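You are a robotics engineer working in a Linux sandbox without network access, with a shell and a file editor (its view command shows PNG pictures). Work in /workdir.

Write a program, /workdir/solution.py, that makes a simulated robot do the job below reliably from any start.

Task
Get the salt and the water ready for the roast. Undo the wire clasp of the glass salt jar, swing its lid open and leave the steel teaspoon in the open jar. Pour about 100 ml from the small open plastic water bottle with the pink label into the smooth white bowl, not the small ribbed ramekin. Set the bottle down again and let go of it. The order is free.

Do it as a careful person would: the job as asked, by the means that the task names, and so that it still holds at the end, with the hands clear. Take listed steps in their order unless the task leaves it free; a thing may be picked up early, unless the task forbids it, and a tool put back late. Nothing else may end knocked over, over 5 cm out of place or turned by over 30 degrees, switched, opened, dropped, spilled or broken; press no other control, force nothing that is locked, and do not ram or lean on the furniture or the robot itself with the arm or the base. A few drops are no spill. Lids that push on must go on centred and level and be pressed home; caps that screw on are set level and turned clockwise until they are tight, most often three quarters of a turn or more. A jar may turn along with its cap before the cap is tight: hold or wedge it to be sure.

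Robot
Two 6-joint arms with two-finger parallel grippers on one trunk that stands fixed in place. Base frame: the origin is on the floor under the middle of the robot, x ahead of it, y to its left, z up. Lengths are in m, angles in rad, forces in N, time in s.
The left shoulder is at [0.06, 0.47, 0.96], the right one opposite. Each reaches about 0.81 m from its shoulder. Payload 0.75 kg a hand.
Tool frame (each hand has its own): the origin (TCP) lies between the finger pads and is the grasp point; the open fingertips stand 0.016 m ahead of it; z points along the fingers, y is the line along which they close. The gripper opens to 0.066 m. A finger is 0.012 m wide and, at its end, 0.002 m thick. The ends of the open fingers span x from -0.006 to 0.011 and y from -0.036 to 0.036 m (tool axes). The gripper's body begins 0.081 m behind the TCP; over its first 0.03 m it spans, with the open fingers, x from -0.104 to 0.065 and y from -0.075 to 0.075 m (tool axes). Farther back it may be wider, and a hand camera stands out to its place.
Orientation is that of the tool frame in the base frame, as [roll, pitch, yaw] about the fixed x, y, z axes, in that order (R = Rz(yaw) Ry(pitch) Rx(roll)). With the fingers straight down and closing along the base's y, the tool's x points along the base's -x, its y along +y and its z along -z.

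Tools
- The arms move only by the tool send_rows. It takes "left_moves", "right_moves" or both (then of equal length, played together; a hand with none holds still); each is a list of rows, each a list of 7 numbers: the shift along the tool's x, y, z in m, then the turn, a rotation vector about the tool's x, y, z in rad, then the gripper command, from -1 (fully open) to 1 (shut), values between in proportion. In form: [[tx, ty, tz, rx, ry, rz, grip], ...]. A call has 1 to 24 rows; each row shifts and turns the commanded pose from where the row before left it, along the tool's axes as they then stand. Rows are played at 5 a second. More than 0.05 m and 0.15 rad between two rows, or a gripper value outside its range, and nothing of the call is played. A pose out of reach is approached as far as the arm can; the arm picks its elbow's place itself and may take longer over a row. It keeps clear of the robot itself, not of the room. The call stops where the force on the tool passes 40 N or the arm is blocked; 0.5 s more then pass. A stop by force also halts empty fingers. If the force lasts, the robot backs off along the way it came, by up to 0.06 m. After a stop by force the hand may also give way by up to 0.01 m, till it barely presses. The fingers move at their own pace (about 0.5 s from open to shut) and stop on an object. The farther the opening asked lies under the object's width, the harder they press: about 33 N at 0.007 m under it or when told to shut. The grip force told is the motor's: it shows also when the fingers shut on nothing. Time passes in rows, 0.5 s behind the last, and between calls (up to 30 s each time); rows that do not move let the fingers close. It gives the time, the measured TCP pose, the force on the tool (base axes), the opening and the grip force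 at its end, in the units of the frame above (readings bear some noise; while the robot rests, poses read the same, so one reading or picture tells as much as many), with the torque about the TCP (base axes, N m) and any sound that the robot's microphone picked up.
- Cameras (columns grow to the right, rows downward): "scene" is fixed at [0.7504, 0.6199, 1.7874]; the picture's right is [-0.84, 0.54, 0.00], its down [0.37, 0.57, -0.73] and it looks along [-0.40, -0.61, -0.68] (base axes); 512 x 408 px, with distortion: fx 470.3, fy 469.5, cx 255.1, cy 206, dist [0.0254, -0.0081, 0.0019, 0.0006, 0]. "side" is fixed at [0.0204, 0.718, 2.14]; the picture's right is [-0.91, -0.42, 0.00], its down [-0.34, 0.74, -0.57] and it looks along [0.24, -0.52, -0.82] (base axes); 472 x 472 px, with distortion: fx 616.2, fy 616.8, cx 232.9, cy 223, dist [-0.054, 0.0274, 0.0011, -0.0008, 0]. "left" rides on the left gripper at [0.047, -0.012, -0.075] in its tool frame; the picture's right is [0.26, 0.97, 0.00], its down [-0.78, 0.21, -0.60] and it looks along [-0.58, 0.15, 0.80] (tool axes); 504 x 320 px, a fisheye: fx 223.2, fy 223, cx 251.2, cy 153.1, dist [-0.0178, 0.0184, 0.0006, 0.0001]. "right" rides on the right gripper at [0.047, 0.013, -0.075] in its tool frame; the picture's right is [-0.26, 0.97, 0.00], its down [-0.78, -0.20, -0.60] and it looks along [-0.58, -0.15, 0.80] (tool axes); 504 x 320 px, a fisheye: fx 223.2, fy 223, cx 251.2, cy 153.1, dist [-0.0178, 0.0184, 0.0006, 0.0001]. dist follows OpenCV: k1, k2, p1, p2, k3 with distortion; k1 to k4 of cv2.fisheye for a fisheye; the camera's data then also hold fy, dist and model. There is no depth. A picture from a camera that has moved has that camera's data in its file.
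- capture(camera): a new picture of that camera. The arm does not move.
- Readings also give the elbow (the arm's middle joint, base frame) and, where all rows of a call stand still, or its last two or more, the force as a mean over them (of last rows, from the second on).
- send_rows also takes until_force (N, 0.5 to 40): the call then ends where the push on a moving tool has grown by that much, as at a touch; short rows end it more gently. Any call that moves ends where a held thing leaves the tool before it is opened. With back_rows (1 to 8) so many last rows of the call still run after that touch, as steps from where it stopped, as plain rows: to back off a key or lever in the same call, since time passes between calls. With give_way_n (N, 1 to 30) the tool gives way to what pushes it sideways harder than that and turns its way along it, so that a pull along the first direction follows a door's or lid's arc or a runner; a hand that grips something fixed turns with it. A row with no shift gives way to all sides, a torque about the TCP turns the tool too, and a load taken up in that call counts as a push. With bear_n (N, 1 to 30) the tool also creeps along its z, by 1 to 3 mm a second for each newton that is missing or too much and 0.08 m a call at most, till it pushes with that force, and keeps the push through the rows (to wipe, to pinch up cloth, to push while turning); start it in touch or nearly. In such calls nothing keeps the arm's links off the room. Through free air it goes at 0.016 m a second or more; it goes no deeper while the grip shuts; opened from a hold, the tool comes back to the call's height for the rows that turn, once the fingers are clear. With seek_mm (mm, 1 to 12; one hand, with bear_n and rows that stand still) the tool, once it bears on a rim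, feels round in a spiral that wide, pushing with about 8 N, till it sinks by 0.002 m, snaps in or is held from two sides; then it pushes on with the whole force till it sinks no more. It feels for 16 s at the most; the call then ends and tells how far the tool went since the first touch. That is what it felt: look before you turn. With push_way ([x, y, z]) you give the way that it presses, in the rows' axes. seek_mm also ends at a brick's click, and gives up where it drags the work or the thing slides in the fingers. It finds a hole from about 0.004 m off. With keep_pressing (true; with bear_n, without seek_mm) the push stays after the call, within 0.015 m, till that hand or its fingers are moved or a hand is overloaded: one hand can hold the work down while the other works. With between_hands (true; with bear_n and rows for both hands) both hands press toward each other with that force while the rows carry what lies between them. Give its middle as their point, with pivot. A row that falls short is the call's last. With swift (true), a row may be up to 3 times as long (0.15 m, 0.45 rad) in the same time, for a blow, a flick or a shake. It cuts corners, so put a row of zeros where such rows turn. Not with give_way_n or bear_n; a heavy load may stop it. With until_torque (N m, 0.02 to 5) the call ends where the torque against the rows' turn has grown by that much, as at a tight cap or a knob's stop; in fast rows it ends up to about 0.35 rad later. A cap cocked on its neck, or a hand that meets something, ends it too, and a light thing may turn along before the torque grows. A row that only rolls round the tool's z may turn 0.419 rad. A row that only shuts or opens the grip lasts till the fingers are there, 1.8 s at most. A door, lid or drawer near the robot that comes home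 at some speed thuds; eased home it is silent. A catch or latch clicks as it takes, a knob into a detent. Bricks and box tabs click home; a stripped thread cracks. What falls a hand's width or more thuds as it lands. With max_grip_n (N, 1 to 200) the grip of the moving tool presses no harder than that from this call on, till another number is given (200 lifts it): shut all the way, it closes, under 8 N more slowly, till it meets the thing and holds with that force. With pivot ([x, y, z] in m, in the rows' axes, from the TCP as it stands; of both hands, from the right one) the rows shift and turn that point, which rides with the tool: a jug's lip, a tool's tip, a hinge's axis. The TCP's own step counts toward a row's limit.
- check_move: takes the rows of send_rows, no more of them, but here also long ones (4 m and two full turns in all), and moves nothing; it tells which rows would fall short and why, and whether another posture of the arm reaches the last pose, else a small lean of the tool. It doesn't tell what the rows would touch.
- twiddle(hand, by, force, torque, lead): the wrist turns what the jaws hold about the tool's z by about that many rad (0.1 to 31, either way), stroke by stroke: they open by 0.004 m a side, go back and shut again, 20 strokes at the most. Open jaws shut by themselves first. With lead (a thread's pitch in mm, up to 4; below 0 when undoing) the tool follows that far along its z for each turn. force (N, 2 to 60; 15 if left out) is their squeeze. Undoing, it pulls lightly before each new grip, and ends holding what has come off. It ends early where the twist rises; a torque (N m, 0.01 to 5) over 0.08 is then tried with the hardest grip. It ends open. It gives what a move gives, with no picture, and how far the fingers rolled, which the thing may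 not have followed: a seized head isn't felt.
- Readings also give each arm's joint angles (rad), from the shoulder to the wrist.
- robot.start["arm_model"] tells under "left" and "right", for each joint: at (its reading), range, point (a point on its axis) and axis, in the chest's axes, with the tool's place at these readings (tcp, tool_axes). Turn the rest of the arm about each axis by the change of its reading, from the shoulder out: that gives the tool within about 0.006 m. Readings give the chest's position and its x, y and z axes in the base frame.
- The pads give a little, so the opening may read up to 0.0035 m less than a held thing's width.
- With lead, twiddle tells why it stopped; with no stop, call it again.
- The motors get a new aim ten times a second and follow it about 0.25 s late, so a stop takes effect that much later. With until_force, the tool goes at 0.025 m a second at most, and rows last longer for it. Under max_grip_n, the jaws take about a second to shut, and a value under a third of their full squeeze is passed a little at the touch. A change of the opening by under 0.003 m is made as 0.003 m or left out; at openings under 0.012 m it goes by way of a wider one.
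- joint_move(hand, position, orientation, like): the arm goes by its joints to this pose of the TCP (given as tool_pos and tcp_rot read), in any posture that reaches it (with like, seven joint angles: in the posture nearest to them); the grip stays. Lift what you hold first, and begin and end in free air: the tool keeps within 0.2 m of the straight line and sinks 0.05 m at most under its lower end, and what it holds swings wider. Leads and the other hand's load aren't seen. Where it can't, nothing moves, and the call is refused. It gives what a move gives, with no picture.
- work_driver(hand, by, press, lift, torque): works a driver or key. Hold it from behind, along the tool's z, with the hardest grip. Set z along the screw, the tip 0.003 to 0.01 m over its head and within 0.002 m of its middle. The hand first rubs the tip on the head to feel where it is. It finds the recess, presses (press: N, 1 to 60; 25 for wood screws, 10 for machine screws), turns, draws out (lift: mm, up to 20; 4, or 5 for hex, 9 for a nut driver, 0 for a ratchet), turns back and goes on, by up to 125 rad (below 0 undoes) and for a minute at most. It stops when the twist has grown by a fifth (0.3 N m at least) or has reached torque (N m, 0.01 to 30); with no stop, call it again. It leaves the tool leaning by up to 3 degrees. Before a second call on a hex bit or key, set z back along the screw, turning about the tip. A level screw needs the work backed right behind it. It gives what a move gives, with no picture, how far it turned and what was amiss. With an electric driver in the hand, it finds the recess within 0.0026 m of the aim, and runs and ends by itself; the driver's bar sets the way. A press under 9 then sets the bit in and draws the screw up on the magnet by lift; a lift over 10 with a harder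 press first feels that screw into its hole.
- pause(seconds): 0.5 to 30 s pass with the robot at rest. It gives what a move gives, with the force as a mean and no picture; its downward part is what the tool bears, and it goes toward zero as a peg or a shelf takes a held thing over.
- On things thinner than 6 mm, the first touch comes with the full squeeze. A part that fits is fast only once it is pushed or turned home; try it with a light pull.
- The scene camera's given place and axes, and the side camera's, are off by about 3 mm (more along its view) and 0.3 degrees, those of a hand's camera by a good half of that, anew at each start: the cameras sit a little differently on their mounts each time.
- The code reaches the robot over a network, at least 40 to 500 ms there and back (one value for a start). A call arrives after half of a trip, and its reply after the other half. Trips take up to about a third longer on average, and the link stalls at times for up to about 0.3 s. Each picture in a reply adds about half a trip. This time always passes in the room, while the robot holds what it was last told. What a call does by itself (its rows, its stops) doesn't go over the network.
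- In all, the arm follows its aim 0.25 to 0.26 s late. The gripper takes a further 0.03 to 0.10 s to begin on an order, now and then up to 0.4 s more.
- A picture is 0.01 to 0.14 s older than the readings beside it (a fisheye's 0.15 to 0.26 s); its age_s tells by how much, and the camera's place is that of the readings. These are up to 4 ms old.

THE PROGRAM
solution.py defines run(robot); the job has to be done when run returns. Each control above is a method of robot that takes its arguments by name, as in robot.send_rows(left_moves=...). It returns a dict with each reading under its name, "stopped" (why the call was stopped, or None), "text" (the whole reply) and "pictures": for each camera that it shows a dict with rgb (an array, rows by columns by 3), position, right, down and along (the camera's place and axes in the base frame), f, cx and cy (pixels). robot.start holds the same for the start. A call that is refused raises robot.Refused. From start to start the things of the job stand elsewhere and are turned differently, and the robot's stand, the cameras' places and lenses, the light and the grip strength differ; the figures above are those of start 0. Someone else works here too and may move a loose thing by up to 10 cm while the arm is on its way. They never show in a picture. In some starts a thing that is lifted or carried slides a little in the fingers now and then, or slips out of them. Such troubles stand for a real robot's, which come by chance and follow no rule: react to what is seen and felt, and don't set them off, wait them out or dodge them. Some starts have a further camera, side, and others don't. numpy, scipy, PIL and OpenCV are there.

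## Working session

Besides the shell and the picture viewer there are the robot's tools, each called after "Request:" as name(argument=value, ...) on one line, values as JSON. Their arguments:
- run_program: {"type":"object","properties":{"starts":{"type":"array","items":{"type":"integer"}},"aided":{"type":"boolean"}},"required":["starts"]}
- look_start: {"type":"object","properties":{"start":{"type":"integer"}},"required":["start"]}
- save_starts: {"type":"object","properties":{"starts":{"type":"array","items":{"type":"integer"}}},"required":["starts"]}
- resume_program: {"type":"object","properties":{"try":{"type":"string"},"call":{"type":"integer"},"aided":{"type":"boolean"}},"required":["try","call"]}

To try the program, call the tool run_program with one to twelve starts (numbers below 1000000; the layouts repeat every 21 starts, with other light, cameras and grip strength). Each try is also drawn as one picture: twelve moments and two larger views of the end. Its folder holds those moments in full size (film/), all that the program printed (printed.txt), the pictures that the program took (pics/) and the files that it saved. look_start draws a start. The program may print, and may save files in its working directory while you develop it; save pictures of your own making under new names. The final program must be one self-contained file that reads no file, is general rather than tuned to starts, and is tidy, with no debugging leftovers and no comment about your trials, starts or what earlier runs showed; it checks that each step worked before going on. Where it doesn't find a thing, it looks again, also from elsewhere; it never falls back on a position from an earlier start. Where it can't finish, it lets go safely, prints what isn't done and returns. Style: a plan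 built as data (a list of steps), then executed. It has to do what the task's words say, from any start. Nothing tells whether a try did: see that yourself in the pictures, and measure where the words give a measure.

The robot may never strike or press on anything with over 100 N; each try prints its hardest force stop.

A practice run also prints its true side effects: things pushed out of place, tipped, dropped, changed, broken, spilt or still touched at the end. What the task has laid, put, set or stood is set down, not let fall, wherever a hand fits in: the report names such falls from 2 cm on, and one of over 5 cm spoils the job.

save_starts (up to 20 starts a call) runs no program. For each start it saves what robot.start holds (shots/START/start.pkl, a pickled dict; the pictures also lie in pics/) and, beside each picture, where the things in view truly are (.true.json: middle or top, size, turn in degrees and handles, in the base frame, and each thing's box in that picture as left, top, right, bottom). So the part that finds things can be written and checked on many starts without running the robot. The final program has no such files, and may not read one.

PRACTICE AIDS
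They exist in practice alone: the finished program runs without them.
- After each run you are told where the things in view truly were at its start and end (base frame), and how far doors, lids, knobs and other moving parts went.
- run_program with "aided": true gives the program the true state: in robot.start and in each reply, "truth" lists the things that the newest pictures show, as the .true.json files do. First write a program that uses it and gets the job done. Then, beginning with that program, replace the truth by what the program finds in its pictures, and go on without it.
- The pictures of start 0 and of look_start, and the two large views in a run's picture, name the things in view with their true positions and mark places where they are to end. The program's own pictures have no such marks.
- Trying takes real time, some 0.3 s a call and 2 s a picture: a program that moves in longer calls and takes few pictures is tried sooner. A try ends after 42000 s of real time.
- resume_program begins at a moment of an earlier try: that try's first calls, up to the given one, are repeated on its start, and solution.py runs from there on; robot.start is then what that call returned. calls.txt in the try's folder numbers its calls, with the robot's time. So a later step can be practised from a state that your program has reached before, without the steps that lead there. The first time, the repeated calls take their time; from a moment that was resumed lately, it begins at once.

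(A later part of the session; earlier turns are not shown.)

View /workdir/m.png

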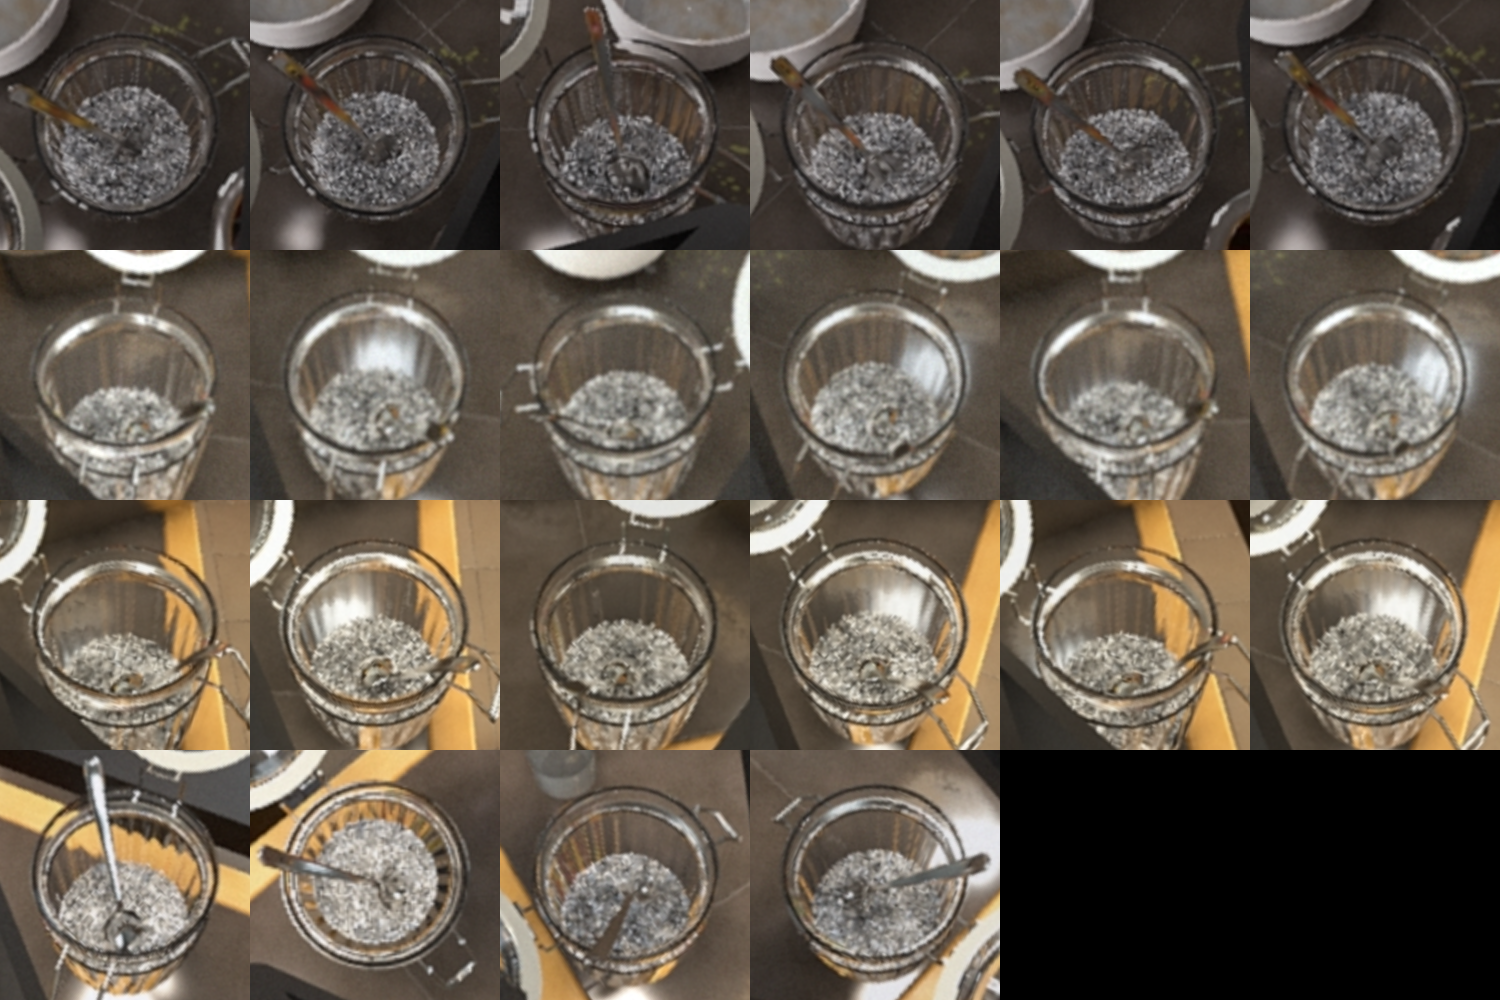

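```bash
cd /workdir && wc -l src/*.py && cat src/k_spoon.py && cat src/l_run.py
```

```text
   205 src/a_geom.py
   207 src/b_arm.py
   109 src/c_calib.py
   174 src/d_room.py
    57 src/dev.py
   164 src/e_find.py
   313 src/f_fit.py
   308 src/g_plan.py
   196 src/h_job.py
   255 src/i_water.py
   169 src/j_jar.py
   152 src/k_spoon.py
    49 src/l_run.py
  2358 total


# ---------------------------------------------------------------- the spoon

SPOON_GAPS, RELAY_COST, LEANING = (0.0009, 0.013), 1.0, 0.155


def spoon_spots(job):
    """Poses in which the spoon can be laid on the bare counter, each with a cost for lying near other things."""
    others = np.vstack([v for k, v in job.room.things.items() if k != "counter"])
    spots = []
    for spot, yaw in itertools.product(GRID[::15, ::15][job.bare[::15, ::15] > 0.02], degrees(*range(0, 360, 45))):
        pose = np.r_[spot, TABLE, yaw]
        line = along_spoon(pose)
        if cell_values(job.bare, line).min() > 0.02:
            room = apart(np.column_stack([line + 0.04 * UP, [0.02] * len(line)]), others)
            spots += [(12 * max(0.06 - room, 0), pose)] * bool(room > 0.012)
    return spots


def plan_spoon(job):
    """The arm that stands the spoon in the jar and, where that helps, an arm that first lays it at a better spot."""
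    room, spoon = job.room, job.places["spoon"]
    standing = {side: then_standing(room, side, job.jar) for side in job.arms}
    direct = cheapest([(0.2 * (side != job.arm.side), (side, None, None)) for side in job.arms],
                      lambda how: plan_pinch(room, how[0], spoon, standing[how[0]])[:2])
    if direct.cost < RELAY_COST + 0.5:
        return direct
    taking = {side: [(cost + judge_pinch(room, side, spoon, how)[0], how) for cost, how in PINCHES] for side in job.arms}
    taking = {side: sorted(option for option in options if option[0] < np.inf)[:12] for side, options in taking.items()}
    bringing = {side: [(cost + standing[side](how), how) for cost, how in PINCHES if how[1] == 0 and how[3] == PINCH_USUAL]
                for side in job.arms}

    def least(options):
        return min(options, default=[np.inf])[0]

    def judge(how):
        second, first, spot = how
        cost, path, _ = plan_pinch(room, second, spot, lambda _: 0, bringing[second])
        if path:
            cost += plan_pinch(room, first, spot, lambda _: 0, taking[first]).cost
        return cost - least(taking[first]) - least(bringing[second]), path

    def remoteness(spot, side):
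        return 1.5 * max(np.linalg.norm(spot[:3] - SHOULDER[side]) - 0.5, 0)

    relays = [(RELAY_COST + least(taking[first]) + least(bringing[second]) + 0.2 * (first != second) + cost
               + remoteness(spot, first) + remoteness(spot, second), (second, first, spot))
              for cost, spot in spoon_spots(job) for first, second in itertools.product(job.arms, job.arms)]
    relay = cheapest(sorted((r for r in relays if r[0] < direct.cost), key=lambda r: r[0])[:700], judge)
    return min(direct, relay, key=lambda plan: plan.cost)


def check_spoon(job):
    if not SPOON_GAPS[0] < job.arm.read("finger_gap") < SPOON_GAPS[1]:
        raise Trouble("the spoon is not in the fingers")


def take_spoon(job, sequel):
    job.locate("spoon")
    arm, spoon = job.arm, job.places["spoon"]
    plan = need(plan_pinch(job.room, arm.side, spoon, sequel), "take the spoon")
    note("pinch", plan.cost, np.degrees(plan.how[:3]), plan.how[3])
    job.go(plan.path[0])
    arm.settle(*pinch_poses(spoon, *plan.how)[0])
    spoon, score = fit_spoon([arm.look()], spoon, 0.006)
    note("spoon at hand", spoon, score, spoon - job.places["spoon"])
    if score < 0.25:
        raise Trouble("the spoon is no longer where it was seen")
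    job.put("spoon", spoon)
    _, (p, axes), raised = pinch_poses(spoon, *plan.how)
    arm.set_grip(opening(SPOON_GAP))
    arm.move(p + 0.013 * UP, axes, step=0.01, within=0.0008)
    arm.touch_down()
    note("down", arm.pose()[0] - p, arm.read("contact_force"))
    arm.set_grip(SHUT, 6, max_grip_n=200)
    note("gap", arm.read("finger_gap") * 1000)
    check_spoon(job)
    job.load, job.held, job.pinch = "spoon", spoon_in_hand(plan.how[0], *plan.how[2:]), plan.how
    arm.move(*raised, step=0.01, within=0.005)
    check_spoon(job)


def lay_spoon(job, spot):
    arm = job.arm
    _, path = judge_pinch(job.room, arm.side, spot, job.pinch)
    if path is None:
        raise Trouble("there is no free way to lay the spoon down")
    over, (p, axes), _ = pinch_poses(spot, *job.pinch)
    job.go(path[-1])
    job.put("spoon", spot)
    check_spoon(job)
    arm.move(p + 0.008 * UP, axes, step=0.01)
    arm.follow([(p, axes)], step=0.003, rest=2)
    arm.set_grip(opening(SPOON_GAP), 4)
    job.load = None
    arm.move(*over, step=0.01, within=0.005)


def lower_spoon(job):
    """Stand the held spoon in the jar, once the jar is seen to be where it was."""
    arm = job.arm
    views = job.views_of(job.jar.point(MOUTH), 0.22, [(75, 0)])
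    check_spoon(job)
    note("jar before spoon", views and fit_open_jar(views, job.places["jar"], 0.008), job.places["jar"])
    if views and fit_open_jar(views, job.places["jar"], 0.008)[1] < 0.2:
        raise Trouble("the jar is no longer where it was seen")
    plan = need(plan_stand(job.room, arm.side, job.jar, job.held), "stand the spoon in the jar")
    note("stand", plan.cost, plan.how)
    (over, deep, down), away = stand_poses(job.held, job.jar, *plan.how)
    job.go(plan.path[0])
    arm.settle(*over)
    check_spoon(job)
    arm.move(*deep, step=0.01, within=0.003)
    arm.follow([down], step=0.005, rest=2)
    note("in", arm.pose()[0] - down[0], arm.read("contact_force"))
    check_spoon(job)
    arm.set_grip(opening(LET_GO_GAP), 5)
    job.load = None
    arm.move(*away, step=0.01, within=0.005)


def spoon_in_jar(job):
    """Whether the spoon's handle shows in the jar, from one set of views or from a second."""
    kind = KINDS["jar"]
    job.room.things["spoon"] = posts(job.places["jar"], 0.06, job.places["jar"][2] + 0.025)
    score = leaning_spoon(job.locate("jar"), job.places["jar"])
    note("leaning", score)
    if score < LEANING:
        views = job.views_of(job.places["jar"], kind.distance, kind.directions, 0.8)
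        score = leaning_spoon(views, job.places["jar"]) if views else score
        note("leaning", score)
    return score > LEANING


def stand_spoon(job):
    if job.load == "spoon":
        lay_spoon(job, job.places["spoon"])
    side, helper, spot = need(plan_spoon(job), "take the spoon to the jar").how
    note("spoon plan", side, helper, spot)
    if helper:
        job.use(helper)
        take_spoon(job, then_laying(job.room, helper, spot))
        lay_spoon(job, spot)
    job.use(side)
    if job.studied != side:
        study_jar(job)
    take_spoon(job, then_standing(job.room, side, job.jar))
    lower_spoon(job)
    if not spoon_in_jar(job):
        del job.room.things["spoon"]
        raise Trouble("the spoon does not show in the jar")


# ---------------------------------------------------------------- the plan

def clear_hands(job):
    set_bottle_down(job)
    if job.load == "spoon":
        lay_spoon(job, job.places["spoon"])
    job.park()


Step = collections.namedtuple("Step", "name do tries needs")
PLAN = [
    Step("look round the counter", look_round, 2, None),
    Step("pour 100 ml of water into the white bowl", pour_water, 6, look_round),
    Step("set the bottle down", set_bottle_down, 3, look_round),
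    Step("undo the clasp", undo_clasp, 5, set_bottle_down),
    Step("swing the lid open", open_lid, 4, undo_clasp),
    Step("leave the teaspoon in the jar", stand_spoon, 5, open_lid),
    Step("take the hands away", clear_hands, 3, None),
]


def recover(job):
    """After trouble: know what the hand still holds, and draw it back."""
    arm, job.studied = job.arm, None
    if job.load and arm.read("finger_gap") < {"bottle": 0.02, "spoon": SPOON_GAPS[0]}[job.load]:
        job.load = None
    if job.load is None:
        arm.set_grip(OPEN if arm.read("finger_gap") > 0.04 else min(arm.grip, opening(SPOON_GAP)))
    job.back_off()


def run(robot):
    job, done = Job(robot), {None}
    for step in PLAN:
        trouble = "an earlier step is not done"
        for _ in range(step.tries if step.needs in done else 0):
            try:
                note("STEP", step.name)
                step.do(job)
                done.add(step.do)
                break
            except (Trouble, robot.Refused) as error:
                trouble = error
                note("TROUBLE", error)
                recover(job)
        if step.do not in done:
            print(f"Not done: {step.name} ({trouble}).")
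```

```bash
cd /workdir && cat src/j_jar.py
```

```text
# ---------------------------------------------------------------- the jar

CLASP_UNDONE, CLASP_CLEAR, LID_POISED, LID_STAYS = degrees(15, 95, 82, 100)


def study_clasp(job, views):
    place = job.places["jar"]
    yaw = find_clasp(views, place, 0.0) if job.jar_yaw is None else job.jar_yaw
    for _ in range(3):
        loop = Jar(place, yaw).point(CLASP_PIVOT + [0.015, 0, 0.015])
        front = np.degrees(wrap(yaw - bearing(SHOULDER[job.arm.side] - loop)))
        close = job.views_of(loop, 0.17, [(50, front - 60), (50, front + 60)])
        if len(close) < 2:
            close += job.views_of(loop, 0.17, [(65, -45), (65, 45)])
        views = views + close
        fits = [fit_clasp(views, place, guess) for guess in (yaw, *(find_clasp(views, place, a) for a in (0.0, 0.9, 2.3)))]
        (found, angle), score = max(fits, key=lambda f: f[1] + 0.03 * np.cos(f[0][0] - yaw))
        note("clasp", np.degrees([found, angle]), score)
        if score > 0.16 and abs(wrap(found - yaw)) < 0.6:
            job.jar_yaw, job.clasp, job.lid = found, angle, 0.0
            return
        yaw = found
    raise Trouble("the clasp is not to be seen")


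def study_lid(job, views):
    place = job.places["jar"]
    if job.jar_yaw is not None:
        seal = job.jar.point(LID_HINGE + rot_y(-LID_OPEN) @ (SEAL_MIDDLE - LID_HINGE))
        front = np.degrees(wrap(job.jar_yaw - bearing(SHOULDER[job.arm.side] - seal)))
        views = views + job.views_of(seal, 0.2, [(65, front)])
    (yaw, angle), score = fit_lid(views, place)
    note("lid", np.degrees([yaw, angle]), score)
    if score < 0.12:
        raise Trouble("the lid is not to be seen")
    job.jar_yaw, job.lid = yaw, angle


def study_jar(job):
    """Fit the jar, and its clasp or its open lid, in close views from the working hand."""
    views = job.locate("jar")
    (study_lid if is_open(views, job.places["jar"]) else study_clasp)(job, views)
    job.put("jar", job.places["jar"])
    job.room.things.pop("poised lid", None)
    job.studied = job.arm.side


def best_arm(job, planner):
    """The side whose arm does a move best, and its plan."""
    plans = {side: planner(job.room, side, job.jar) for side in job.arms}
    side = min(plans, key=lambda s: plans[s].cost + 0.3 * (s != job.arm.side))
    note("arms", {s: (p.cost, p.how) for s, p in plans.items()})
    return side, plans[side]


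def go_to_jar(job, planner, what):
    """Bring the arm that does a move best to its beginning. Returns how the move is to be done."""
    side, plan = best_arm(job, planner)
    need(plan, what)
    if side != job.studied:
        job.use(side)
        study_jar(job)
        plan = need(planner(job.room, side, job.jar), what)
    job.go(plan.path[0])
    job.studied = None
    if "jar" in job.keep_track():
        raise Trouble("the jar has been moved")
    return plan.how


def spread_clasp(job):
    """Wedge the shut fingertips between lid and clasp and open them, so that the jar takes no push."""
    how = go_to_jar(job, plan_spread, "reach the clasp")
    arm = job.arm
    arm.settle(*spread_poses(job.jar, *how)[0][0])
    place, score = fit_gap(arm.look(), job.jar, job.clasp)
    note("jar at hand", place, score, (place - job.places["jar"]) @ job.jar.axes)
    if score < 0.3:
        raise Trouble("the jar is no longer where it was seen")
    job.put("jar", place)
    arm.set_grip(SHUT, 5, max_grip_n=200)
    for shift, enough in ((0.0, 0.003), (-0.002, 0.003), (0.002, 0.004), (0.0, 0.007)):
        (_, entry, pressed), spread, off = spread_poses(Jar(job.jar.point([shift, 0, 0]), job.jar_yaw), *how)
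        arm.move(*entry, step=0.006, within=0.0008)
        arm.follow([pressed], step=0.004, rest=2)
        note("wedged", shift, (arm.pose()[0] - pressed[0] - WEDGE_PRESS * UP) @ job.jar.axes, arm.read("finger_gap") * 1000)
        if (arm.pose()[0] - pressed[0])[2] - WEDGE_PRESS < enough:
            break
    else:
        raise Trouble("the fingertips do not get in behind the clasp")
    for gap, pose in zip(SPREAD_GAPS, spread):
        arm.grip = opening(gap)
        arm.follow([pose], rest=3)
        note("spread", arm.read("finger_gap") * 1000, arm.read("grasp_force"), (arm.pose()[0] - pose[0] - WEDGE_PRESS * UP) @ job.jar.axes)
    arm.grip = opening(SPREAD_GAPS[-2])
    arm.follow(off[:1], rest=2)
    arm.follow(off[1:], step=0.008)


def sweep_clasp(job, planner):
    """Push the loose clasp down, out of the lid's way."""
    how = go_to_jar(job, planner, "push the clasp down")
    arm, (above, *arc, off, away) = job.arm, sweep_poses(job.jar, *how)
    arm.settle(*above)
    _, score = fit_shut_jar([arm.look()], job.places["jar"], 0.008)
    note("jar at hand", _, score)
    if score < 0.13:
        raise Trouble("the jar is no longer where it was seen")
    arm.set_grip(SHUT, 5)
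    arm.move(*arc[0], step=0.008)
    if arm.trace(arc[1:], 0.005):
        arm.follow([off, away], step=0.01)
    else:
        job.back_off()
    note("swept", 0)
    study_jar(job)


def undo_clasp(job):
    if job.studied is None:
        job.use(min(job.arms, key=lambda side: np.linalg.norm(job.places["jar"] - SHOULDER[side])))
        study_jar(job)
    if job.clasp < CLASP_UNDONE and not job.lid:
        spread_clasp(job)
        study_jar(job)
    if job.clasp < CLASP_UNDONE and not job.lid:
        raise Trouble("the clasp is still shut")


def clear_clasp(job):
    """Get the clasp out of the lid's way, where a hand can reach it."""
    planner = functools.partial(plan_sweep, begin=max(job.clasp - 0.45, 0.12))
    if job.clasp < CLASP_CLEAR and not job.lid and best_arm(job, planner)[1].path:
        sweep_clasp(job, planner)


def hook_lid(job):
    """Lift the lid by its wire nose with the lower finger, till it falls open against the upper one.

    A lid that stands half open is pushed on with the fingers shut.
    """
    gap = 0.0 if job.lid else HOOK_GAP
    how = go_to_jar(job, functools.partial(plan_hook, gap=gap), "reach the lid")
    arm, (enter, lift, leave) = job.arm, hook_poses(job.jar, *how)
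    arm.settle(*enter[0])
    arm.set_grip(opening(gap))
    arm.move(*enter[1], step=0.01, within=0.0008)
    note("under")
    if not arm.trace(enter[2:], 0.005):
        raise Trouble("the finger does not get under the lid")
    job.lid = LID_OPEN
    job.put("jar", job.places["jar"])
    job.room.things["poised lid"] = job.jar.lid_posts(LID_POISED)
    if not arm.trace(lift, 0.008):
        raise Trouble("the lid holds the hand back")
    arm.follow(leave, step=0.01)


def open_lid(job):
    undo_clasp(job)
    clear_clasp(job)
    undo_clasp(job)
    if job.lid < LID_STAYS:
        hook_lid(job)
        study_jar(job)
    if job.lid < LID_STAYS:
        raise Trouble("the lid has not stayed open")
```

```bash
cd /workdir && cat src/b_arm.py
```

```text
# ---------------------------------------------------------------- arms

OPEN, SHUT, WIDEST = -1.0, 1.0, 0.066
HALF_PLAY = np.array([0.002, 0.012, 0.009, 0.003, 0.006, 0.003])  # joint lag that friction causes
SAG = np.array([0.0, 0.007, 0.004, 0.0, 0.003, 0.0])
LONGEST_SWING = np.array([0.8, 0.6, 0.7, 1.0, 0.8, 1.5])
STRETCHED = 1.15  # with the elbow straighter than this, friction alone can read as the force that stops a move


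class Trouble(Exception):
    """A step could not be done."""


def opening(gap):
    return float(np.clip(1 - 2 * gap / WIDEST, OPEN, SHUT))


def between(start, end, step, turn):
    """Poses on the straight way from start (left out) to end."""
    (p, a), (goal, b) = start, end
    twist = rotvec(a.T @ b)
    n = max(1, int(np.ceil(max(np.linalg.norm(goal - p) / step, np.linalg.norm(twist) / turn))))
    return [(p + (goal - p) * t, a @ rot(twist * t)) for t in np.arange(1, n + 1) / n]


class Arm:
    """One arm, steered in true joint angles: its readings plus the offsets that calibration finds."""

    def __init__(self, robot, side):
        self.robot, self.side, self.reply = robot, side, robot.start
        self.offset, self.mount = np.zeros(6), np.zeros(6)
        self.grip = OPEN
        self.way = np.zeros(6)
        self.trim = -SAG
        self.goal = self.readings()
        self.aim = forward(side, self.goal)
        self.mounted = View(robot.start["pictures"][side], side).told, self.aim

    def read(self, name):
        return self.reply[f"{self.side}_{name}"]

    def readings(self):
        """The joint angles as read, sharpened by the finer reading of the tool's pose."""
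        q = np.delete(np.array(self.read("joint angles"), float), 2) * JOINT_SIGN[self.side]
        axes = Rotation.from_euler("xyz", self.read("tcp_rot")).as_matrix()
        exact = posture_near(self.side, np.array(self.read("tool_pos"), float), axes, q)
        return q if exact is None or np.abs(exact - q).max() > 0.006 else exact

    def joints(self):
        return self.readings() + self.offset

    def pose(self):
        return forward(self.side, self.joints())

    def target(self):
        """The pose that the arm was last sent to."""
        return forward(self.side, self.goal + self.offset)

    def _order(self, q):
        """The joint command that brings the arm to q, with friction and sag made up for."""
        step = q - self.offset - self.goal
        self.way = np.where(np.abs(step) > 0.001, np.sign(step), self.way)
        self.goal = q - self.offset
        return np.clip(self.goal + self.trim + self.way * HALF_PLAY, JOINT_LOW + 0.02, JOINT_HIGH - 0.02)

    def _rows(self, q):
        rows = []
        for p, axes in between(self.aim, forward(self.side, self._order(q)), 0.049, 0.148):
            rows.append([*self.aim[1].T @ (p - self.aim[0]), *rotvec(self.aim[1].T @ axes), self.grip])
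            self.aim = p, axes
        return rows

    def _stopped(self):
        if self.reply["stopped"]:
            self.goal, self.way = self.readings(), np.zeros(6)
            self.aim = forward(self.side, self.goal + self.trim)
        return self.reply["stopped"]

    def _stopped_by_friction(self):
        return "passed its limit" in (self.reply["stopped"] or "") and self.goal[2] < STRETCHED

    def _send(self, path, rest, options):
        rows = [row for q in path for row in self._rows(q)]
        rows += [[0.0] * 6 + [self.grip]] * rest
        for part in np.array_split(np.array(rows), -(-len(rows) // 24)):
            self.reply = self.robot.send_rows(**{f"{self.side}_moves": part.tolist()}, **options)
            if self._stopped():
                break

    def play(self, path, rest=1, **options):
        """Go through true joint angles, about one a row. Returns why it stopped, or None."""
        for _ in range(3):
            self._send(path, rest, options)
            if not self._stopped_by_friction():
                break
            if len(path):
                reached = np.abs(np.array(path) - self.joints()).sum(1).argmin()
                ahead = [self.joints(), *path[reached:]]
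                path = [q for a, b in zip(ahead, ahead[1:]) for q in np.linspace(a, b, 4)[1:]]
        return self.reply["stopped"]

    def path_through(self, poses, step=0.02, turn=0.08):
        q, start, path = self.goal + self.offset, self.target(), []
        for end in poses:
            for p, axes in between(start, end, step, turn):
                last, q = q, posture_near(self.side, p, axes, q)
                if q is None or np.abs(q - last).max() > 0.6:
                    raise Trouble(f"the {self.side} arm cannot follow the way")
                path.append(q)
            start = end
        return path

    def follow(self, poses, step=0.02, turn=0.08, **options):
        return self.play(self.path_through(poses, step, turn), **options)

    def _joint_move(self, q):
        before, order = self.goal, self._order(q)
        p, axes = forward(self.side, order)
        try:
            self.reply = self.robot.joint_move(
                hand=self.side, position=p.tolist(), orientation=Rotation.from_matrix(axes).as_euler("xyz").tolist(),
                like=np.insert(order * JOINT_SIGN[self.side], 2, 0.0).tolist())
        except self.robot.Refused:
            self.goal = before
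            return self.play(np.linspace(before + self.offset, q, 13)[1:])
        self.aim = p, axes
        return self._stopped()

    def swing(self, q):
        """Go to q by the joints, through free air."""
        for share in (1, 0.25, 0.1):
            start = self.goal + self.offset
            n = int(np.abs((q - start) / (share * LONGEST_SWING)).max()) + 1
            stopped = any(self._joint_move(goal) for goal in np.linspace(start, q, n + 1)[1:])
            if not self._stopped_by_friction():
                break
        if stopped:
            raise Trouble(f"the {self.side} arm was stopped on its way: {self.reply['stopped']}")
        self.play([])
        self.learn()

    def learn(self):
        """In free air, take what the arm misses its goal by into the trim."""
        self.trim = np.clip(self.trim + self.goal - self.readings(), -0.08, 0.08)
        self.goal = self.readings()

    def settle(self, p, axes, within=0.0012, tries=4):
        """Close in on a nearby pose in free air."""
        for _ in range(tries):
            self.learn()
            now = self.pose()
            if np.linalg.norm(now[0] - p) < within and np.linalg.norm(rotvec(now[1].T @ axes)) < 0.012:
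                break
            self.follow([(p, axes)])
        else:
            self.learn()

    def move(self, p, axes=None, step=0.02, within=0.0012):
        """Go straight to a pose through free air."""
        axes = self.target()[1] if axes is None else axes
        stopped = self.follow([(p, axes)], step)
        if stopped:
            raise Trouble(f"the {self.side} hand was stopped on its way: {stopped}")
        self.settle(p, axes, within)

    def trace(self, poses, step, turn=0.07):
        """Keep close to a way on which only light things are to be met. Returns False where something holds the hand."""
        for p, axes in poses:
            self.follow([(p, axes)], step, turn)
            note("trace", (self.pose()[0] - p) * 1000)
            if np.linalg.norm(self.pose()[0] - p) > 0.012:
                return False
            self.learn()
        return True

    def touch_down(self):
        """Lower the hand until it has begun to sink and then sinks no more."""
        (p, axes), start, sunk = self.target(), self.pose()[0][2], 0.0
        for drop in np.arange(0.003, 0.034, 0.003):
            self.follow([(p - drop * UP, axes)], rest=2)
            before, sunk = sunk, start - self.pose()[0][2]
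            note("touch down", drop * 1000, sunk * 1000)
            if drop - sunk > 0.014 or (sunk > 0.007 and sunk - before < 0.0003):
                break

    def set_grip(self, grip, rows=3, **options):
        self.grip = grip
        self.play([], rest=rows, **options)
        return self.read("finger_gap")

    def look(self):
        """A picture from the hand, with the true poses of the camera and the tool."""
        view = View(self.robot.capture(camera=self.side)["pictures"][self.side], self.side)
        (eye, eye_axes), (p, axes) = self.mounted
        change = view.told[1] @ eye_axes.T
        view.joints = posture_near(self.side, view.told[0] + change @ (p - eye), change @ axes, self.readings())
        if view.joints is None or np.abs(view.joints - self.readings()).max() > 0.02:
            view.joints = self.readings()
        mask_hand(view)
        self.place(view)
        return view

    def place(self, view):
        view.tool = forward(self.side, view.joints + self.offset)
        view.p, view.axes = true_camera(view, self.offset, self.mount)
```

```bash
cd /workdir && ls runs | tail -12; cut -c1-200 runs/034_start145/notes.txt | grep -n -E "STEP|TROUBLE|trace|under|arms|lid|clasp" | sed -n 1,140p
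```

```text
033_start54
033_start56
033_start57
033_start58
033_start59
033_start62
034_start145
034_start166
034_start57
034_start59
034_start65
034_start76
1:0 v0 t0    truth clasp [0]
2:0 v0 t0    truth lid [-0]
7:0 v2 t0 STEP look round the counter
8:61 v21 t49 STEP pour 100 ml of water into the white bowl
36:153 v48 t193 STEP set the bottle down
43:172 v52 t214 STEP undo the clasp
45:207 v60 t249 clasp [-2.917 -2.048] 0.435
46:207 v60 t249 arms {left:(inf None) right:(11.498 (0.524 0.873 -1.571))}
57:269 v70 t323 clasp [350.5 0.1862] 0.453
58:269 v70 t323 TROUBLE the clasp is still shut
59:271 v70 t326 STEP undo the clasp
61:306 v78 t362 clasp [351.4 -1.304] 0.449
62:306 v78 t362 arms {left:(inf None) right:(10.533 (0.349 0.960 -1.571))}
66:329 v80 t390    truth clasp [14.7]
69:330 v80 t391    truth clasp [38]
77:366 v88 t426 clasp [345.6 36.87] 0.603
78:366 v88 t426 STEP swing the lid open
79:366 v88 t426 arms {left:(inf None) right:(4.812 (0.193 0.175 1.047 3.142 1.047))}
80:366 v88 t426 arms {left:(inf None) right:(4.812 (0.193 0.175 1.047 3.142 1.047))}
82:383 v90 t449 trace [-4.774 2.998 8.693]
83:384 v90 t451 trace [0.0905 0.5121 -0.0282]
84:385 v90 t452    truth clasp [43.3]
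85:385 v90 t452 trace [-0.2327 1.857 1.168]
86:386 v90 t453    truth clasp [53.3]
87:386 v90 t453 trace [0.1807 -2.111 -0.4752]
88:387 v90 t454    truth clasp [61.6]
89:387 v90 t454 trace [2.486 -0.4827 1.716]
90:388 v90 t456    truth clasp [65.8]
93:427 v98 t502 clasp [344.2 65.92] 0.556
94:427 v98 t502 arms {left:(inf None) right:(3.111 (0.035 -1.745 1.134 1.571 0.750))}
95:445 v99 t524 under
96:446 v99 t525 trace [1.439 -0.4584 4.932]
97:447 v99 t526 trace [-0.2063 -1.045 -0.0021]
98:448 v99 t528 trace [-2.857 0.1726 -0.8329]
99:449 v99 t529 trace [-0.3117 1.728 -0.4453]
100:450 v99 t530    truth clasp [101.1]
101:450 v99 t530    truth lid [3.5]
102:450 v99 t530 trace [4.42 -1.3 -17.58]
103:450 v99 t530 TROUBLE the lid holds the hand back
104:452 v99 t533    truth lid [-0]
106:452 v99 t533 STEP swing the lid open
108:480 v106 t559 clasp [344.7 100.4] 0.504
109:480 v106 t559 arms {left:(inf None) right:(5.333 (0.035 -1.920 0.960 1.571 0.250))}
110:496 v107 t579 under
111:497 v107 t580 trace [-0.3176 -0.758 6.218]
112:498 v107 t582 trace [2.716 -1.541 2.78]
113:499 v107 t583 trace [1.222 -5.696 1.253]
115:500 v107 t584 trace [0.6141 -0.7023 -2.749]
116:501 v107 t586    truth lid [5.5]
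117:501 v107 t586 trace [0.1195 4.126 -19.26]
118:501 v107 t586 TROUBLE the lid holds the hand back
119:503 v107 t589    truth lid [26.4]
121:503 v107 t589 STEP swing the lid open
122:504 v107 t590    truth lid [13.2]
123:506 v108 t592    truth lid [-0]
126:530 v114 t614 clasp [339 99.06] 0.525
127:530 v114 t614 arms {left:(inf None) right:(4.116 (0.035 -1.745 0.960 1.571 0.500))}
128:548 v115 t635 under
129:549 v115 t636 trace [2.069 -0.534 3.357]
130:550 v115 t638 trace [-0.8747 -0.438 -0.4616]
131:551 v115 t639 trace [1.214 0.1432 1.066]
132:552 v115 t640 trace [-0.2294 0.1687 -3.537]
133:553 v115 t641    truth lid [2.2]
134:553 v115 t641 trace [2.059 -1.056 -17.74]
135:553 v115 t641 TROUBLE the lid holds the hand back
136:555 v115 t644    truth lid [-0]
138:555 v115 t644 STEP swing the lid open
140:585 v122 t674 clasp [339.3 101.7] 0.505
141:585 v122 t674 arms {left:(inf None) right:(3.641 (0.035 -1.745 1.134 1.571 0.250))}
142:601 v123 t691 under
143:602 v123 t693 trace [1.378 0.5413 2.85]
144:603 v123 t694 trace [-0.6513 0.3081 0.8878]
145:604 v123 t695 trace [0.5414 -0.1992 -0.5898]
146:605 v123 t696 trace [-0.508 0.9522 -1.842]
147:606 v123 t698    truth lid [5.7]
148:606 v123 t698 trace [4.069 -0.9793 -15]
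149:606 v123 t698 TROUBLE the lid holds the hand back
150:608 v123 t700    truth lid [-0]
152:608 v123 t700 STEP take the hands away
```

```bash
cd /workdir && cat src/g_plan.py
```

```text
# ---------------------------------------------------------------- choosing how to do each move

Plan = collections.namedtuple("Plan", "cost path how")
NO_PLAN = Plan(np.inf, None, None)


def cheapest(options, judge):
    """The best plan. Options are (cost, how), and judge(how) adds the cost of the arm's way."""
    best = NO_PLAN
    for cost, how in sorted(options, key=lambda option: option[0]):
        if cost >= best.cost - 0.05:
            break
        more, path = judge(how)
        if cost + more < best.cost:
            best = Plan(cost + more, path, how)
    return best


def degrees(*values):
    return np.radians(values)


class Jar:
    """The jar's place and the bearing of its clasp. Its own axes have x toward the clasp."""

    def __init__(self, place, yaw):
        self.place, self.yaw, self.axes = place, yaw, rot_z(yaw)

    def point(self, local):
        return self.place + np.asarray(local) @ self.axes.T

    def tool(self, tip, axes, spot=FINGERTIP):
        """The pose that puts a spot of the tool at tip, with tip and axes given in the jar's axes."""
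        return self.point(tip - axes @ spot), self.axes @ axes

    def lid_posts(self, angle):
        plate = np.vstack([circle((0, 0), 0.037, -0.006, 12), [[0, 0, -0.006], [0.049, 0, -0.006]]])
        plate = self.point(LID_HINGE + (plate - LID_HINGE) @ rot_y(-angle).T)
        return posts(plate, 0.011, plate[:, 2] + 0.008, plate[:, 2] - 0.012)

    def furnish(self, room, clasp, lid):
        """Enter the jar in the room, with its clasp and its lid swung out by these angles."""
        loop = self.point(CLASP_PIVOT + np.outer([0.3, 0.65, 1], rot_y(clasp) @ (CLASP_TOP - CLASP_PIVOT)))
        room.things["jar"] = (posts(circle(self.place, 0.042, 0, 24), 0.007, self.place[2] + MOUTH[2]) if lid
                              else posts(self.place, JAR_RADIUS - 0.001, self.place[2]))
        room.things["clasp"] = posts(loop, CLASP_HALF_WIDTH, loop[:, 2] + 0.003, loop[:, 2] - 0.01)
        room.things["lid"] = self.lid_posts(lid)


CLASP_SPRUNG, LID_OPEN = degrees(20, 125)
SPREAD_GAPS, WEDGE_PRESS = (0.01, 0.018, 0.026, 0.034), 0.0025
AT_THE_JAR = {"jar": -0.003, "clasp": ANY, "lid": ANY}


def over_clasp(lean, slant, roll):
    """Tool axes, in the jar's axes, with the hand slanted to one side and leaning in over the lid."""
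    return rot([slant, 0, 0]) @ rot_y(-lean) @ tilted(0, 0, roll)


LID_EDGE = np.vstack([circle((0, 0), LID_RADIUS, z, 72) for z in (LID_TOP, LID_TOP - 0.007)])
LID_NOSE = np.array([[x, y, -0.0075] for x in (0.047, 0.051, 0.055) for y in (-0.006, 0, 0.006)])
CLASP_INSIDE = np.linspace(*np.swapaxes(CLASP_WIRES, 0, 1), 7).reshape(-1, 3) - [0.0014, 0, 0]


@functools.cache
def wedge_seat(*how):
    """Where the shut fingertips best go between lid and clasp, in the jar's axes, and the cost of a poor hold."""
    axes, sprung = over_clasp(*how), swung(CLASP_INSIDE, CLASP_SPRUNG)

    def meet(points, tips, outward, near=0.008):
        """The room between the wedge and the points, and how far its face overlaps the near ones."""
        x, y, z = np.moveaxis((points - tips[:, None]) @ axes + FINGERTIP * [1, 0, 0], -1, 0)
        overlap = np.minimum(-z, np.minimum(x + 0.001 - 0.36 * z, 0.0095 - 0.19 * z - x))
        aside = (y * np.sign(axes[0, 1]) * outward if outward else np.abs(y)) - 0.002 + 0.36 * np.minimum(z, 0)
        return np.maximum(aside, -overlap).min(1), np.where(aside < near, overlap, -1).max(1)

    def score(tips):
        rooms, overlaps = zip(meet(LID_EDGE, tips, -1), meet(CLASP_INSIDE, tips, 1), meet(LID_NOSE, tips, 0))
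        room, overlap = np.min(rooms, 0), np.min([*overlaps[:2], meet(sprung, tips, 1, 1.0)[1]], 0)
        return 500 * (np.minimum(overlap, 0.006) + room) + 2000 * np.minimum(room, 0.001) - 100 * np.abs(tips[:, 1] - 0.006 * axes[1, 2])

    seat, value = climb(score, [0.053, 0, 0], [0.006, 0.012, 0.008], 7, 3)
    return seat, 1.5 * max(6 - value, 0)


def spread_poses(jar, *how):
    """Ways of the fingertips: shut in between lid and clasp, outward as they open, and off the way they came."""
    axes, seat = over_clasp(*how), wedge_seat(*how)[0]
    outward, entry = axes[:, 1] * np.sign(axes[0, 1]), seat - 0.014 * axes[:, 2]
    wedge = [entry + 0.03 * UP, entry, seat - WEDGE_PRESS * UP]
    spread = [wedge[-1] + outward * (gap / 2 - 0.001) for gap in SPREAD_GAPS]
    off = [seat + outward * (SPREAD_GAPS[-2] / 2 + 0.002) - back * axes[:, 2] for back in (0, 0.04)]
    return [[jar.tool(tip, axes) for tip in way] for way in (wedge, spread, off)]


def plan_spread(room, side, jar):
    """A slanted wedge tends to squeeze the jar away sideways, so the hand is kept as upright as the arm allows."""
    def judge(how):
        wedge, spread, off = spread_poses(jar, *how)
        return room.judge(side, [wedge[0], wedge[-1], spread[-1], off[-1]], gap=0.0, touch={**AT_THE_JAR, "jar": ANY})

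    hows = itertools.product(degrees(*range(-20, 31, 5)), degrees(*range(-60, 61, 5)), degrees(-90, 90))
    return cheapest([(wedge_seat(*how)[1] + 4 * how[1] ** 2, how) for how in hows], judge)


def sweep_poses(jar, begin, lean, slant, roll, end):
    """The way of the shut fingertips round the clasp's pivot, between these angles."""
    axes = over_clasp(lean, slant, roll)
    arc = [CLASP_PIVOT + rot_y(a) @ [0, 0.005 * np.sin(slant), 0.038 - 0.006 * np.sin(slant) ** 2] for a in np.linspace(begin, end, 6)]
    off = arc[-1] + rot_y(end) @ [-0.012, 0, 0.004]
    return [jar.tool(tip, axes) for tip in (arc[0] + 0.03 * UP, *arc, off, off - 0.03 * axes[:, 2] + 0.015 * UP)]


def plan_sweep(room, side, jar, begin):
    return cheapest([(((lean + 0.15) / 0.8) ** 2 + 0.3 * slant**2 + 2 * (2.36 - end), (begin, lean, slant, roll, end))
                     for lean in degrees(*range(-30, 51, 10)) for slant in degrees(*range(-75, 76, 15))
                     for roll in degrees(0, -90, 90, 180) for end in degrees(135, 120, 105, 90, 60, 45) if end > begin + 0.6],
                    lambda how: room.judge(side, sweep_poses(jar, *how), gap=0.0, touch={**AT_THE_JAR, "jar": 0.001}))


HOOK_GAP, NOSE_UNDERSIDE = 0.035, -0.0115


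def hook_poses(jar, gap, turn, tilt, roll, share):
    """Ways of the fingers: the lower one in under the lid's nose, round the hinge, and off.

    The hand comes from turn aside of the front, and turns by this share of the lid's angle.
    """
    axes = tilted(np.pi + turn, tilt, roll)
    pad = FINGERTIP + [0, -np.sign(axes[2, 1]) * gap / 2, 0]
    side = np.sin(turn)
    tip = np.array([0.052 + 0.005 * abs(side) + 0.02 * max(abs(turn) - 1.5, 0), -0.009 * side,
                    NOSE_UNDERSIDE - (0.007 + 0.009 * abs(side)) / np.tan(tilt)])
    under = tip - 0.006 * UP
    enter = [jar.tool(under - axes[:, 2] * back, axes, pad) for back in (0.04, 0.022, 0.015, 0.008, 0.0)]
    end = np.radians(105 + 8 * share)
    lift = [jar.tool(LID_HINGE + rot_y(-a) @ (tip - LID_HINGE), rot_y(-a * share) @ axes, pad)
            for a in np.linspace(0, end, 9)]
    p, last = lift[-1]
    off = jar.axes @ rot_y(-LID_OPEN)[:, 0] * 0.012 * share
    return enter, lift, [(p + off - last[:, 2] * back, last) for back in (0.005, 0.04)]


def plan_hook(room, side, jar, gap):
    def judge(how):
        enter, lift, leave = hook_poses(jar, *how)
        return room.judge(side, [enter[0], enter[-1], *lift[1:], leave[-1]], gap=gap, touch=AT_THE_JAR)

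    return cheapest([(((tilt - 1.3) / 0.35) ** 2 + 1.5 * (1 - share) + 0.5 * abs(abs(turn) - 1.2) + 3 * max(abs(turn) - 1.45, 0),
                      (gap, turn, tilt, roll, share))
                     for turn in degrees(*range(-110, 111, 10)) for tilt in degrees(55, 65, 75, 85)
                     for roll in degrees(-90, 90) for share in (1, 0.75, 0.5, 0.25, 0)], judge)


GRIP_TILTS = degrees(64, 70, 76)
STEEPEST_GRIP, FLATTEST_GRIP = degrees(58, 83)
STEEPEST_POUR, BOTTLE_MASS = np.radians(98), 0.2


def bottle_posts(foot):
    return np.vstack([posts(foot, LABEL_RADIUS, TABLE + 0.125), posts(foot, 0.018, TABLE + MOUTH_Z)])


def bottle_balls(held):
    heights, radii = np.array([0.018, 0.045, 0.075, 0.105, 0.135, 0.155]), [0.032, 0.031, 0.031, 0.03, 0.02, 0.015]
    return np.column_stack([held.foot + np.outer(heights, held.axis), radii])


def held_at(tilt):
    up = tilted(0, tilt)[2]
    return Held(np.array([0.004, 0, 0.002]) - GRIP_HEIGHT * up, up)


def grip_tilt(held):
    return np.arccos(-held.axis[2])


def holding(held, foot, axes):
    """The tool's pose that puts the held bottle at foot with these axes: z up the bottle, x away from the hand."""
    ahead = unit([0, 0, 1] - held.axis * held.axis[2])
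    tool = axes @ np.array([ahead, np.cross(held.axis, ahead), held.axis])
    return foot - tool @ held.foot, tool


def bottle_poses(held, foot, azimuth):
    """The hand before the standing bottle, round it, and with the bottle raised.

    Where the hand would have to lie too flat, the bottle is left to right itself on the counter.
    """
    p, axes = holding(held._replace(axis=held_at(min(grip_tilt(held), FLATTEST_GRIP)).axis), foot, rot_z(azimuth))
    return [(p - 0.065 * axes[:, 2], axes), (p, axes), (p + 0.05 * UP, axes)]


def plan_bottle(room, side, foot, held):
    """How to take the bottle from this place, or to set it down there."""
    straight = bearing(foot - SHOULDER[side])
    return cheapest([(0.3 * abs(turn), straight + turn) for turn in degrees(*range(-120, 121, 10))],
                    lambda azimuth: room.judge(side, bottle_poses(held, foot, azimuth), BOTTLE_MASS, touch={"bottle": ANY}))


def pour_pose(held, bowl, how, tilt):
    """The bottle tilted toward the bowl, its mouth short of the middle and its side just over the rim."""
    azimuth, spin, short, lift = how
    axes = rot_z(azimuth) @ rot_y(tilt) @ rot_z(spin)
    middle = bowl - heading(azimuth) * (MOUTH_Z - GRIP_HEIGHT + short) + (0.044 + lift + 0.045 * np.cos(tilt) ** 2) * UP
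    return holding(held, middle - GRIP_HEIGHT * axes[:, 2], axes)


def plan_pour(room, side, bowl, held):
    def judge(how):
        poses = [pour_pose(held, bowl, how, tilt) for tilt in np.linspace(0, STEEPEST_POUR, 7)]
        return room.judge(side, poses, BOTTLE_MASS * 0.6, gap=0.056, load=bottle_balls(held),
                          touch={"bowl": 0.008, "bottle": ANY})

    return cheapest([(0.6 * (np.pi / 2 - abs(spin)) + 40 * (short - 0.015) + 40 * lift, (azimuth, spin, short, lift))
                     for azimuth in degrees(*range(0, 360, 10)) for spin in degrees(-90, -70, -50, 50, 70, 90)
                     for short in (0.015, 0.03) for lift in (0, 0.015, 0.035)], judge)


SPOON_GAP, LET_GO_GAP = 0.023, 0.016
JAR_FLOOR = -0.137  # from the jar's place; the spoon sinks through the salt down to it


def along_spoon(spoon):
    """Spots on the counter under the spoon, from end to end."""
    return spoon[:3] + np.outer([-0.055, -0.02, 0.02, 0.055], heading(spoon[3]))


def pinch_poses(spoon, pitch, cant, roll, along):
    """The hand over the spoon's handle and round it, with the fingertips just off the counter."""
    axes = rot_z(spoon[3]) @ rot([cant, 0, 0]) @ tilted(0, pitch, roll)
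    tip = spoon[:3] + rot_z(spoon[3]) @ [along, 0, 0.009] + axes[:, 2] * 0.005
    p = tip - axes @ FINGERTIP
    p = p + axes[:, 2] / axes[2, 2] * (spoon[2] + 0.001 - placed(finger_balls(0.008), p, axes)[:, 2].min())
    return [(p - 0.03 * axes[:, 2] + 0.015 * UP, axes), (p, axes), (p + 0.06 * UP, axes)]


def spoon_in_hand(pitch, roll, along):
    """The spoon's tip and its axes (x toward the tip) in tool axes. A canted pinch turns it square to the fingers."""
    p, axes = pinch_poses(np.zeros(4), pitch, 0, roll, along)[1]
    return (SPOON[-1] - p) @ axes, axes.T


def spoon_balls(grip):
    tip, axes = grip
    return np.column_stack([tip - np.outer([0.012, 0.028, 0.055, 0.085, 0.11, 0.135], axes[:, 0]),
                            [0.012, 0.015, 0.006, 0.006, 0.006, 0.006]])


def stand_poses(grip, jar, azimuth, lean, spin, short):
    """The spoon over the jar's mouth, and this far short of its floor with the tip leaning toward the azimuth."""
    tip, axes = grip
    tool = rot_z(azimuth) @ rot_y(np.pi - lean) @ rot_z(spin) @ rot_y(-np.pi / 2) @ axes.T
    over = jar.point(MOUTH + 0.025 * UP) + heading(azimuth) * 0.02 * np.tan(lean)
    down = jar.point([0, 0, JAR_FLOOR + short]) + heading(azimuth) * 0.052 * np.tan(lean)
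    poses = [(spot - tool @ tip, tool) for spot in (over, 0.2 * over + 0.8 * down, down)]
    return poses, (poses[-1][0] - 0.035 * tool[:, 2] + 0.015 * UP, tool)


STANDS = [(1.5 * abs(lean - 0.4) + 0.1 * abs(spin) + 50 * (short - 0.016), (azimuth, lean, spin, short))
          for azimuth in degrees(*range(0, 360, 24)) for lean in degrees(8, 16, 23)
          for spin in degrees(*range(-180, 180, 20)) for short in (0.016, 0.026, 0.036, 0.046)]


def plan_stand(room, side, jar, grip):
    def judge(how):
        way, off = stand_poses(grip, jar, *how)
        if not postures(side, *way[0]) or apart(placed(finger_balls(LET_GO_GAP), *way[-1]), room.things["jar"]) < 0.004:
            return np.inf, None
        cost, path = room.judge(side, [way[0], way[-1], off], gap=LET_GO_GAP, touch={"jar": 0.004})
        if path and room.clearance(side, path[:2], 0.006, spoon_balls(grip), {"jar": ANY}).min() < 0.006:
            return np.inf, None
        return cost, path

    return cheapest(STANDS, judge)


PINCH_USUAL = -0.031  # from the spoon's middle
PINCHES = [(0.8 * (pitch - 0.2) ** 2 + (cant / 0.3) ** 2 + cost, (pitch, cant, roll, along))
           for pitch in degrees(*range(-50, 51, 10)) for cant in degrees(0, -10, 10, -20, 20, -30, 30, -40, 40)
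           for roll in (0, np.pi) for along, cost in ((PINCH_USUAL, 0), (-0.012, 0.3), (0.012, 0.6))]


def judge_pinch(room, side, spoon, how):
    return room.judge(side, pinch_poses(spoon, *how), gap=SPOON_GAP, touch={"counter": ANY, "jar": 0.005})


def plan_pinch(room, side, spoon, sequel, pinches=PINCHES):
    """How to take the spoon. sequel(how) is the cost of what the arm is to do with it then."""
    def judge(how):
        cost, path = judge_pinch(room, side, spoon, how)
        return (cost + sequel(how), path) if path else (cost, path)

    return cheapest(pinches, judge)


def then_standing(room, side, jar):
    @functools.cache
    def cost(pitch, roll, along):
        return plan_stand(room, side, jar, spoon_in_hand(pitch, roll, along)).cost if along < 0 else np.inf

    return lambda how: cost(how[0], *how[2:])


def then_laying(room, side, place):
    return lambda how: judge_pinch(room, side, place, how)[0]
```

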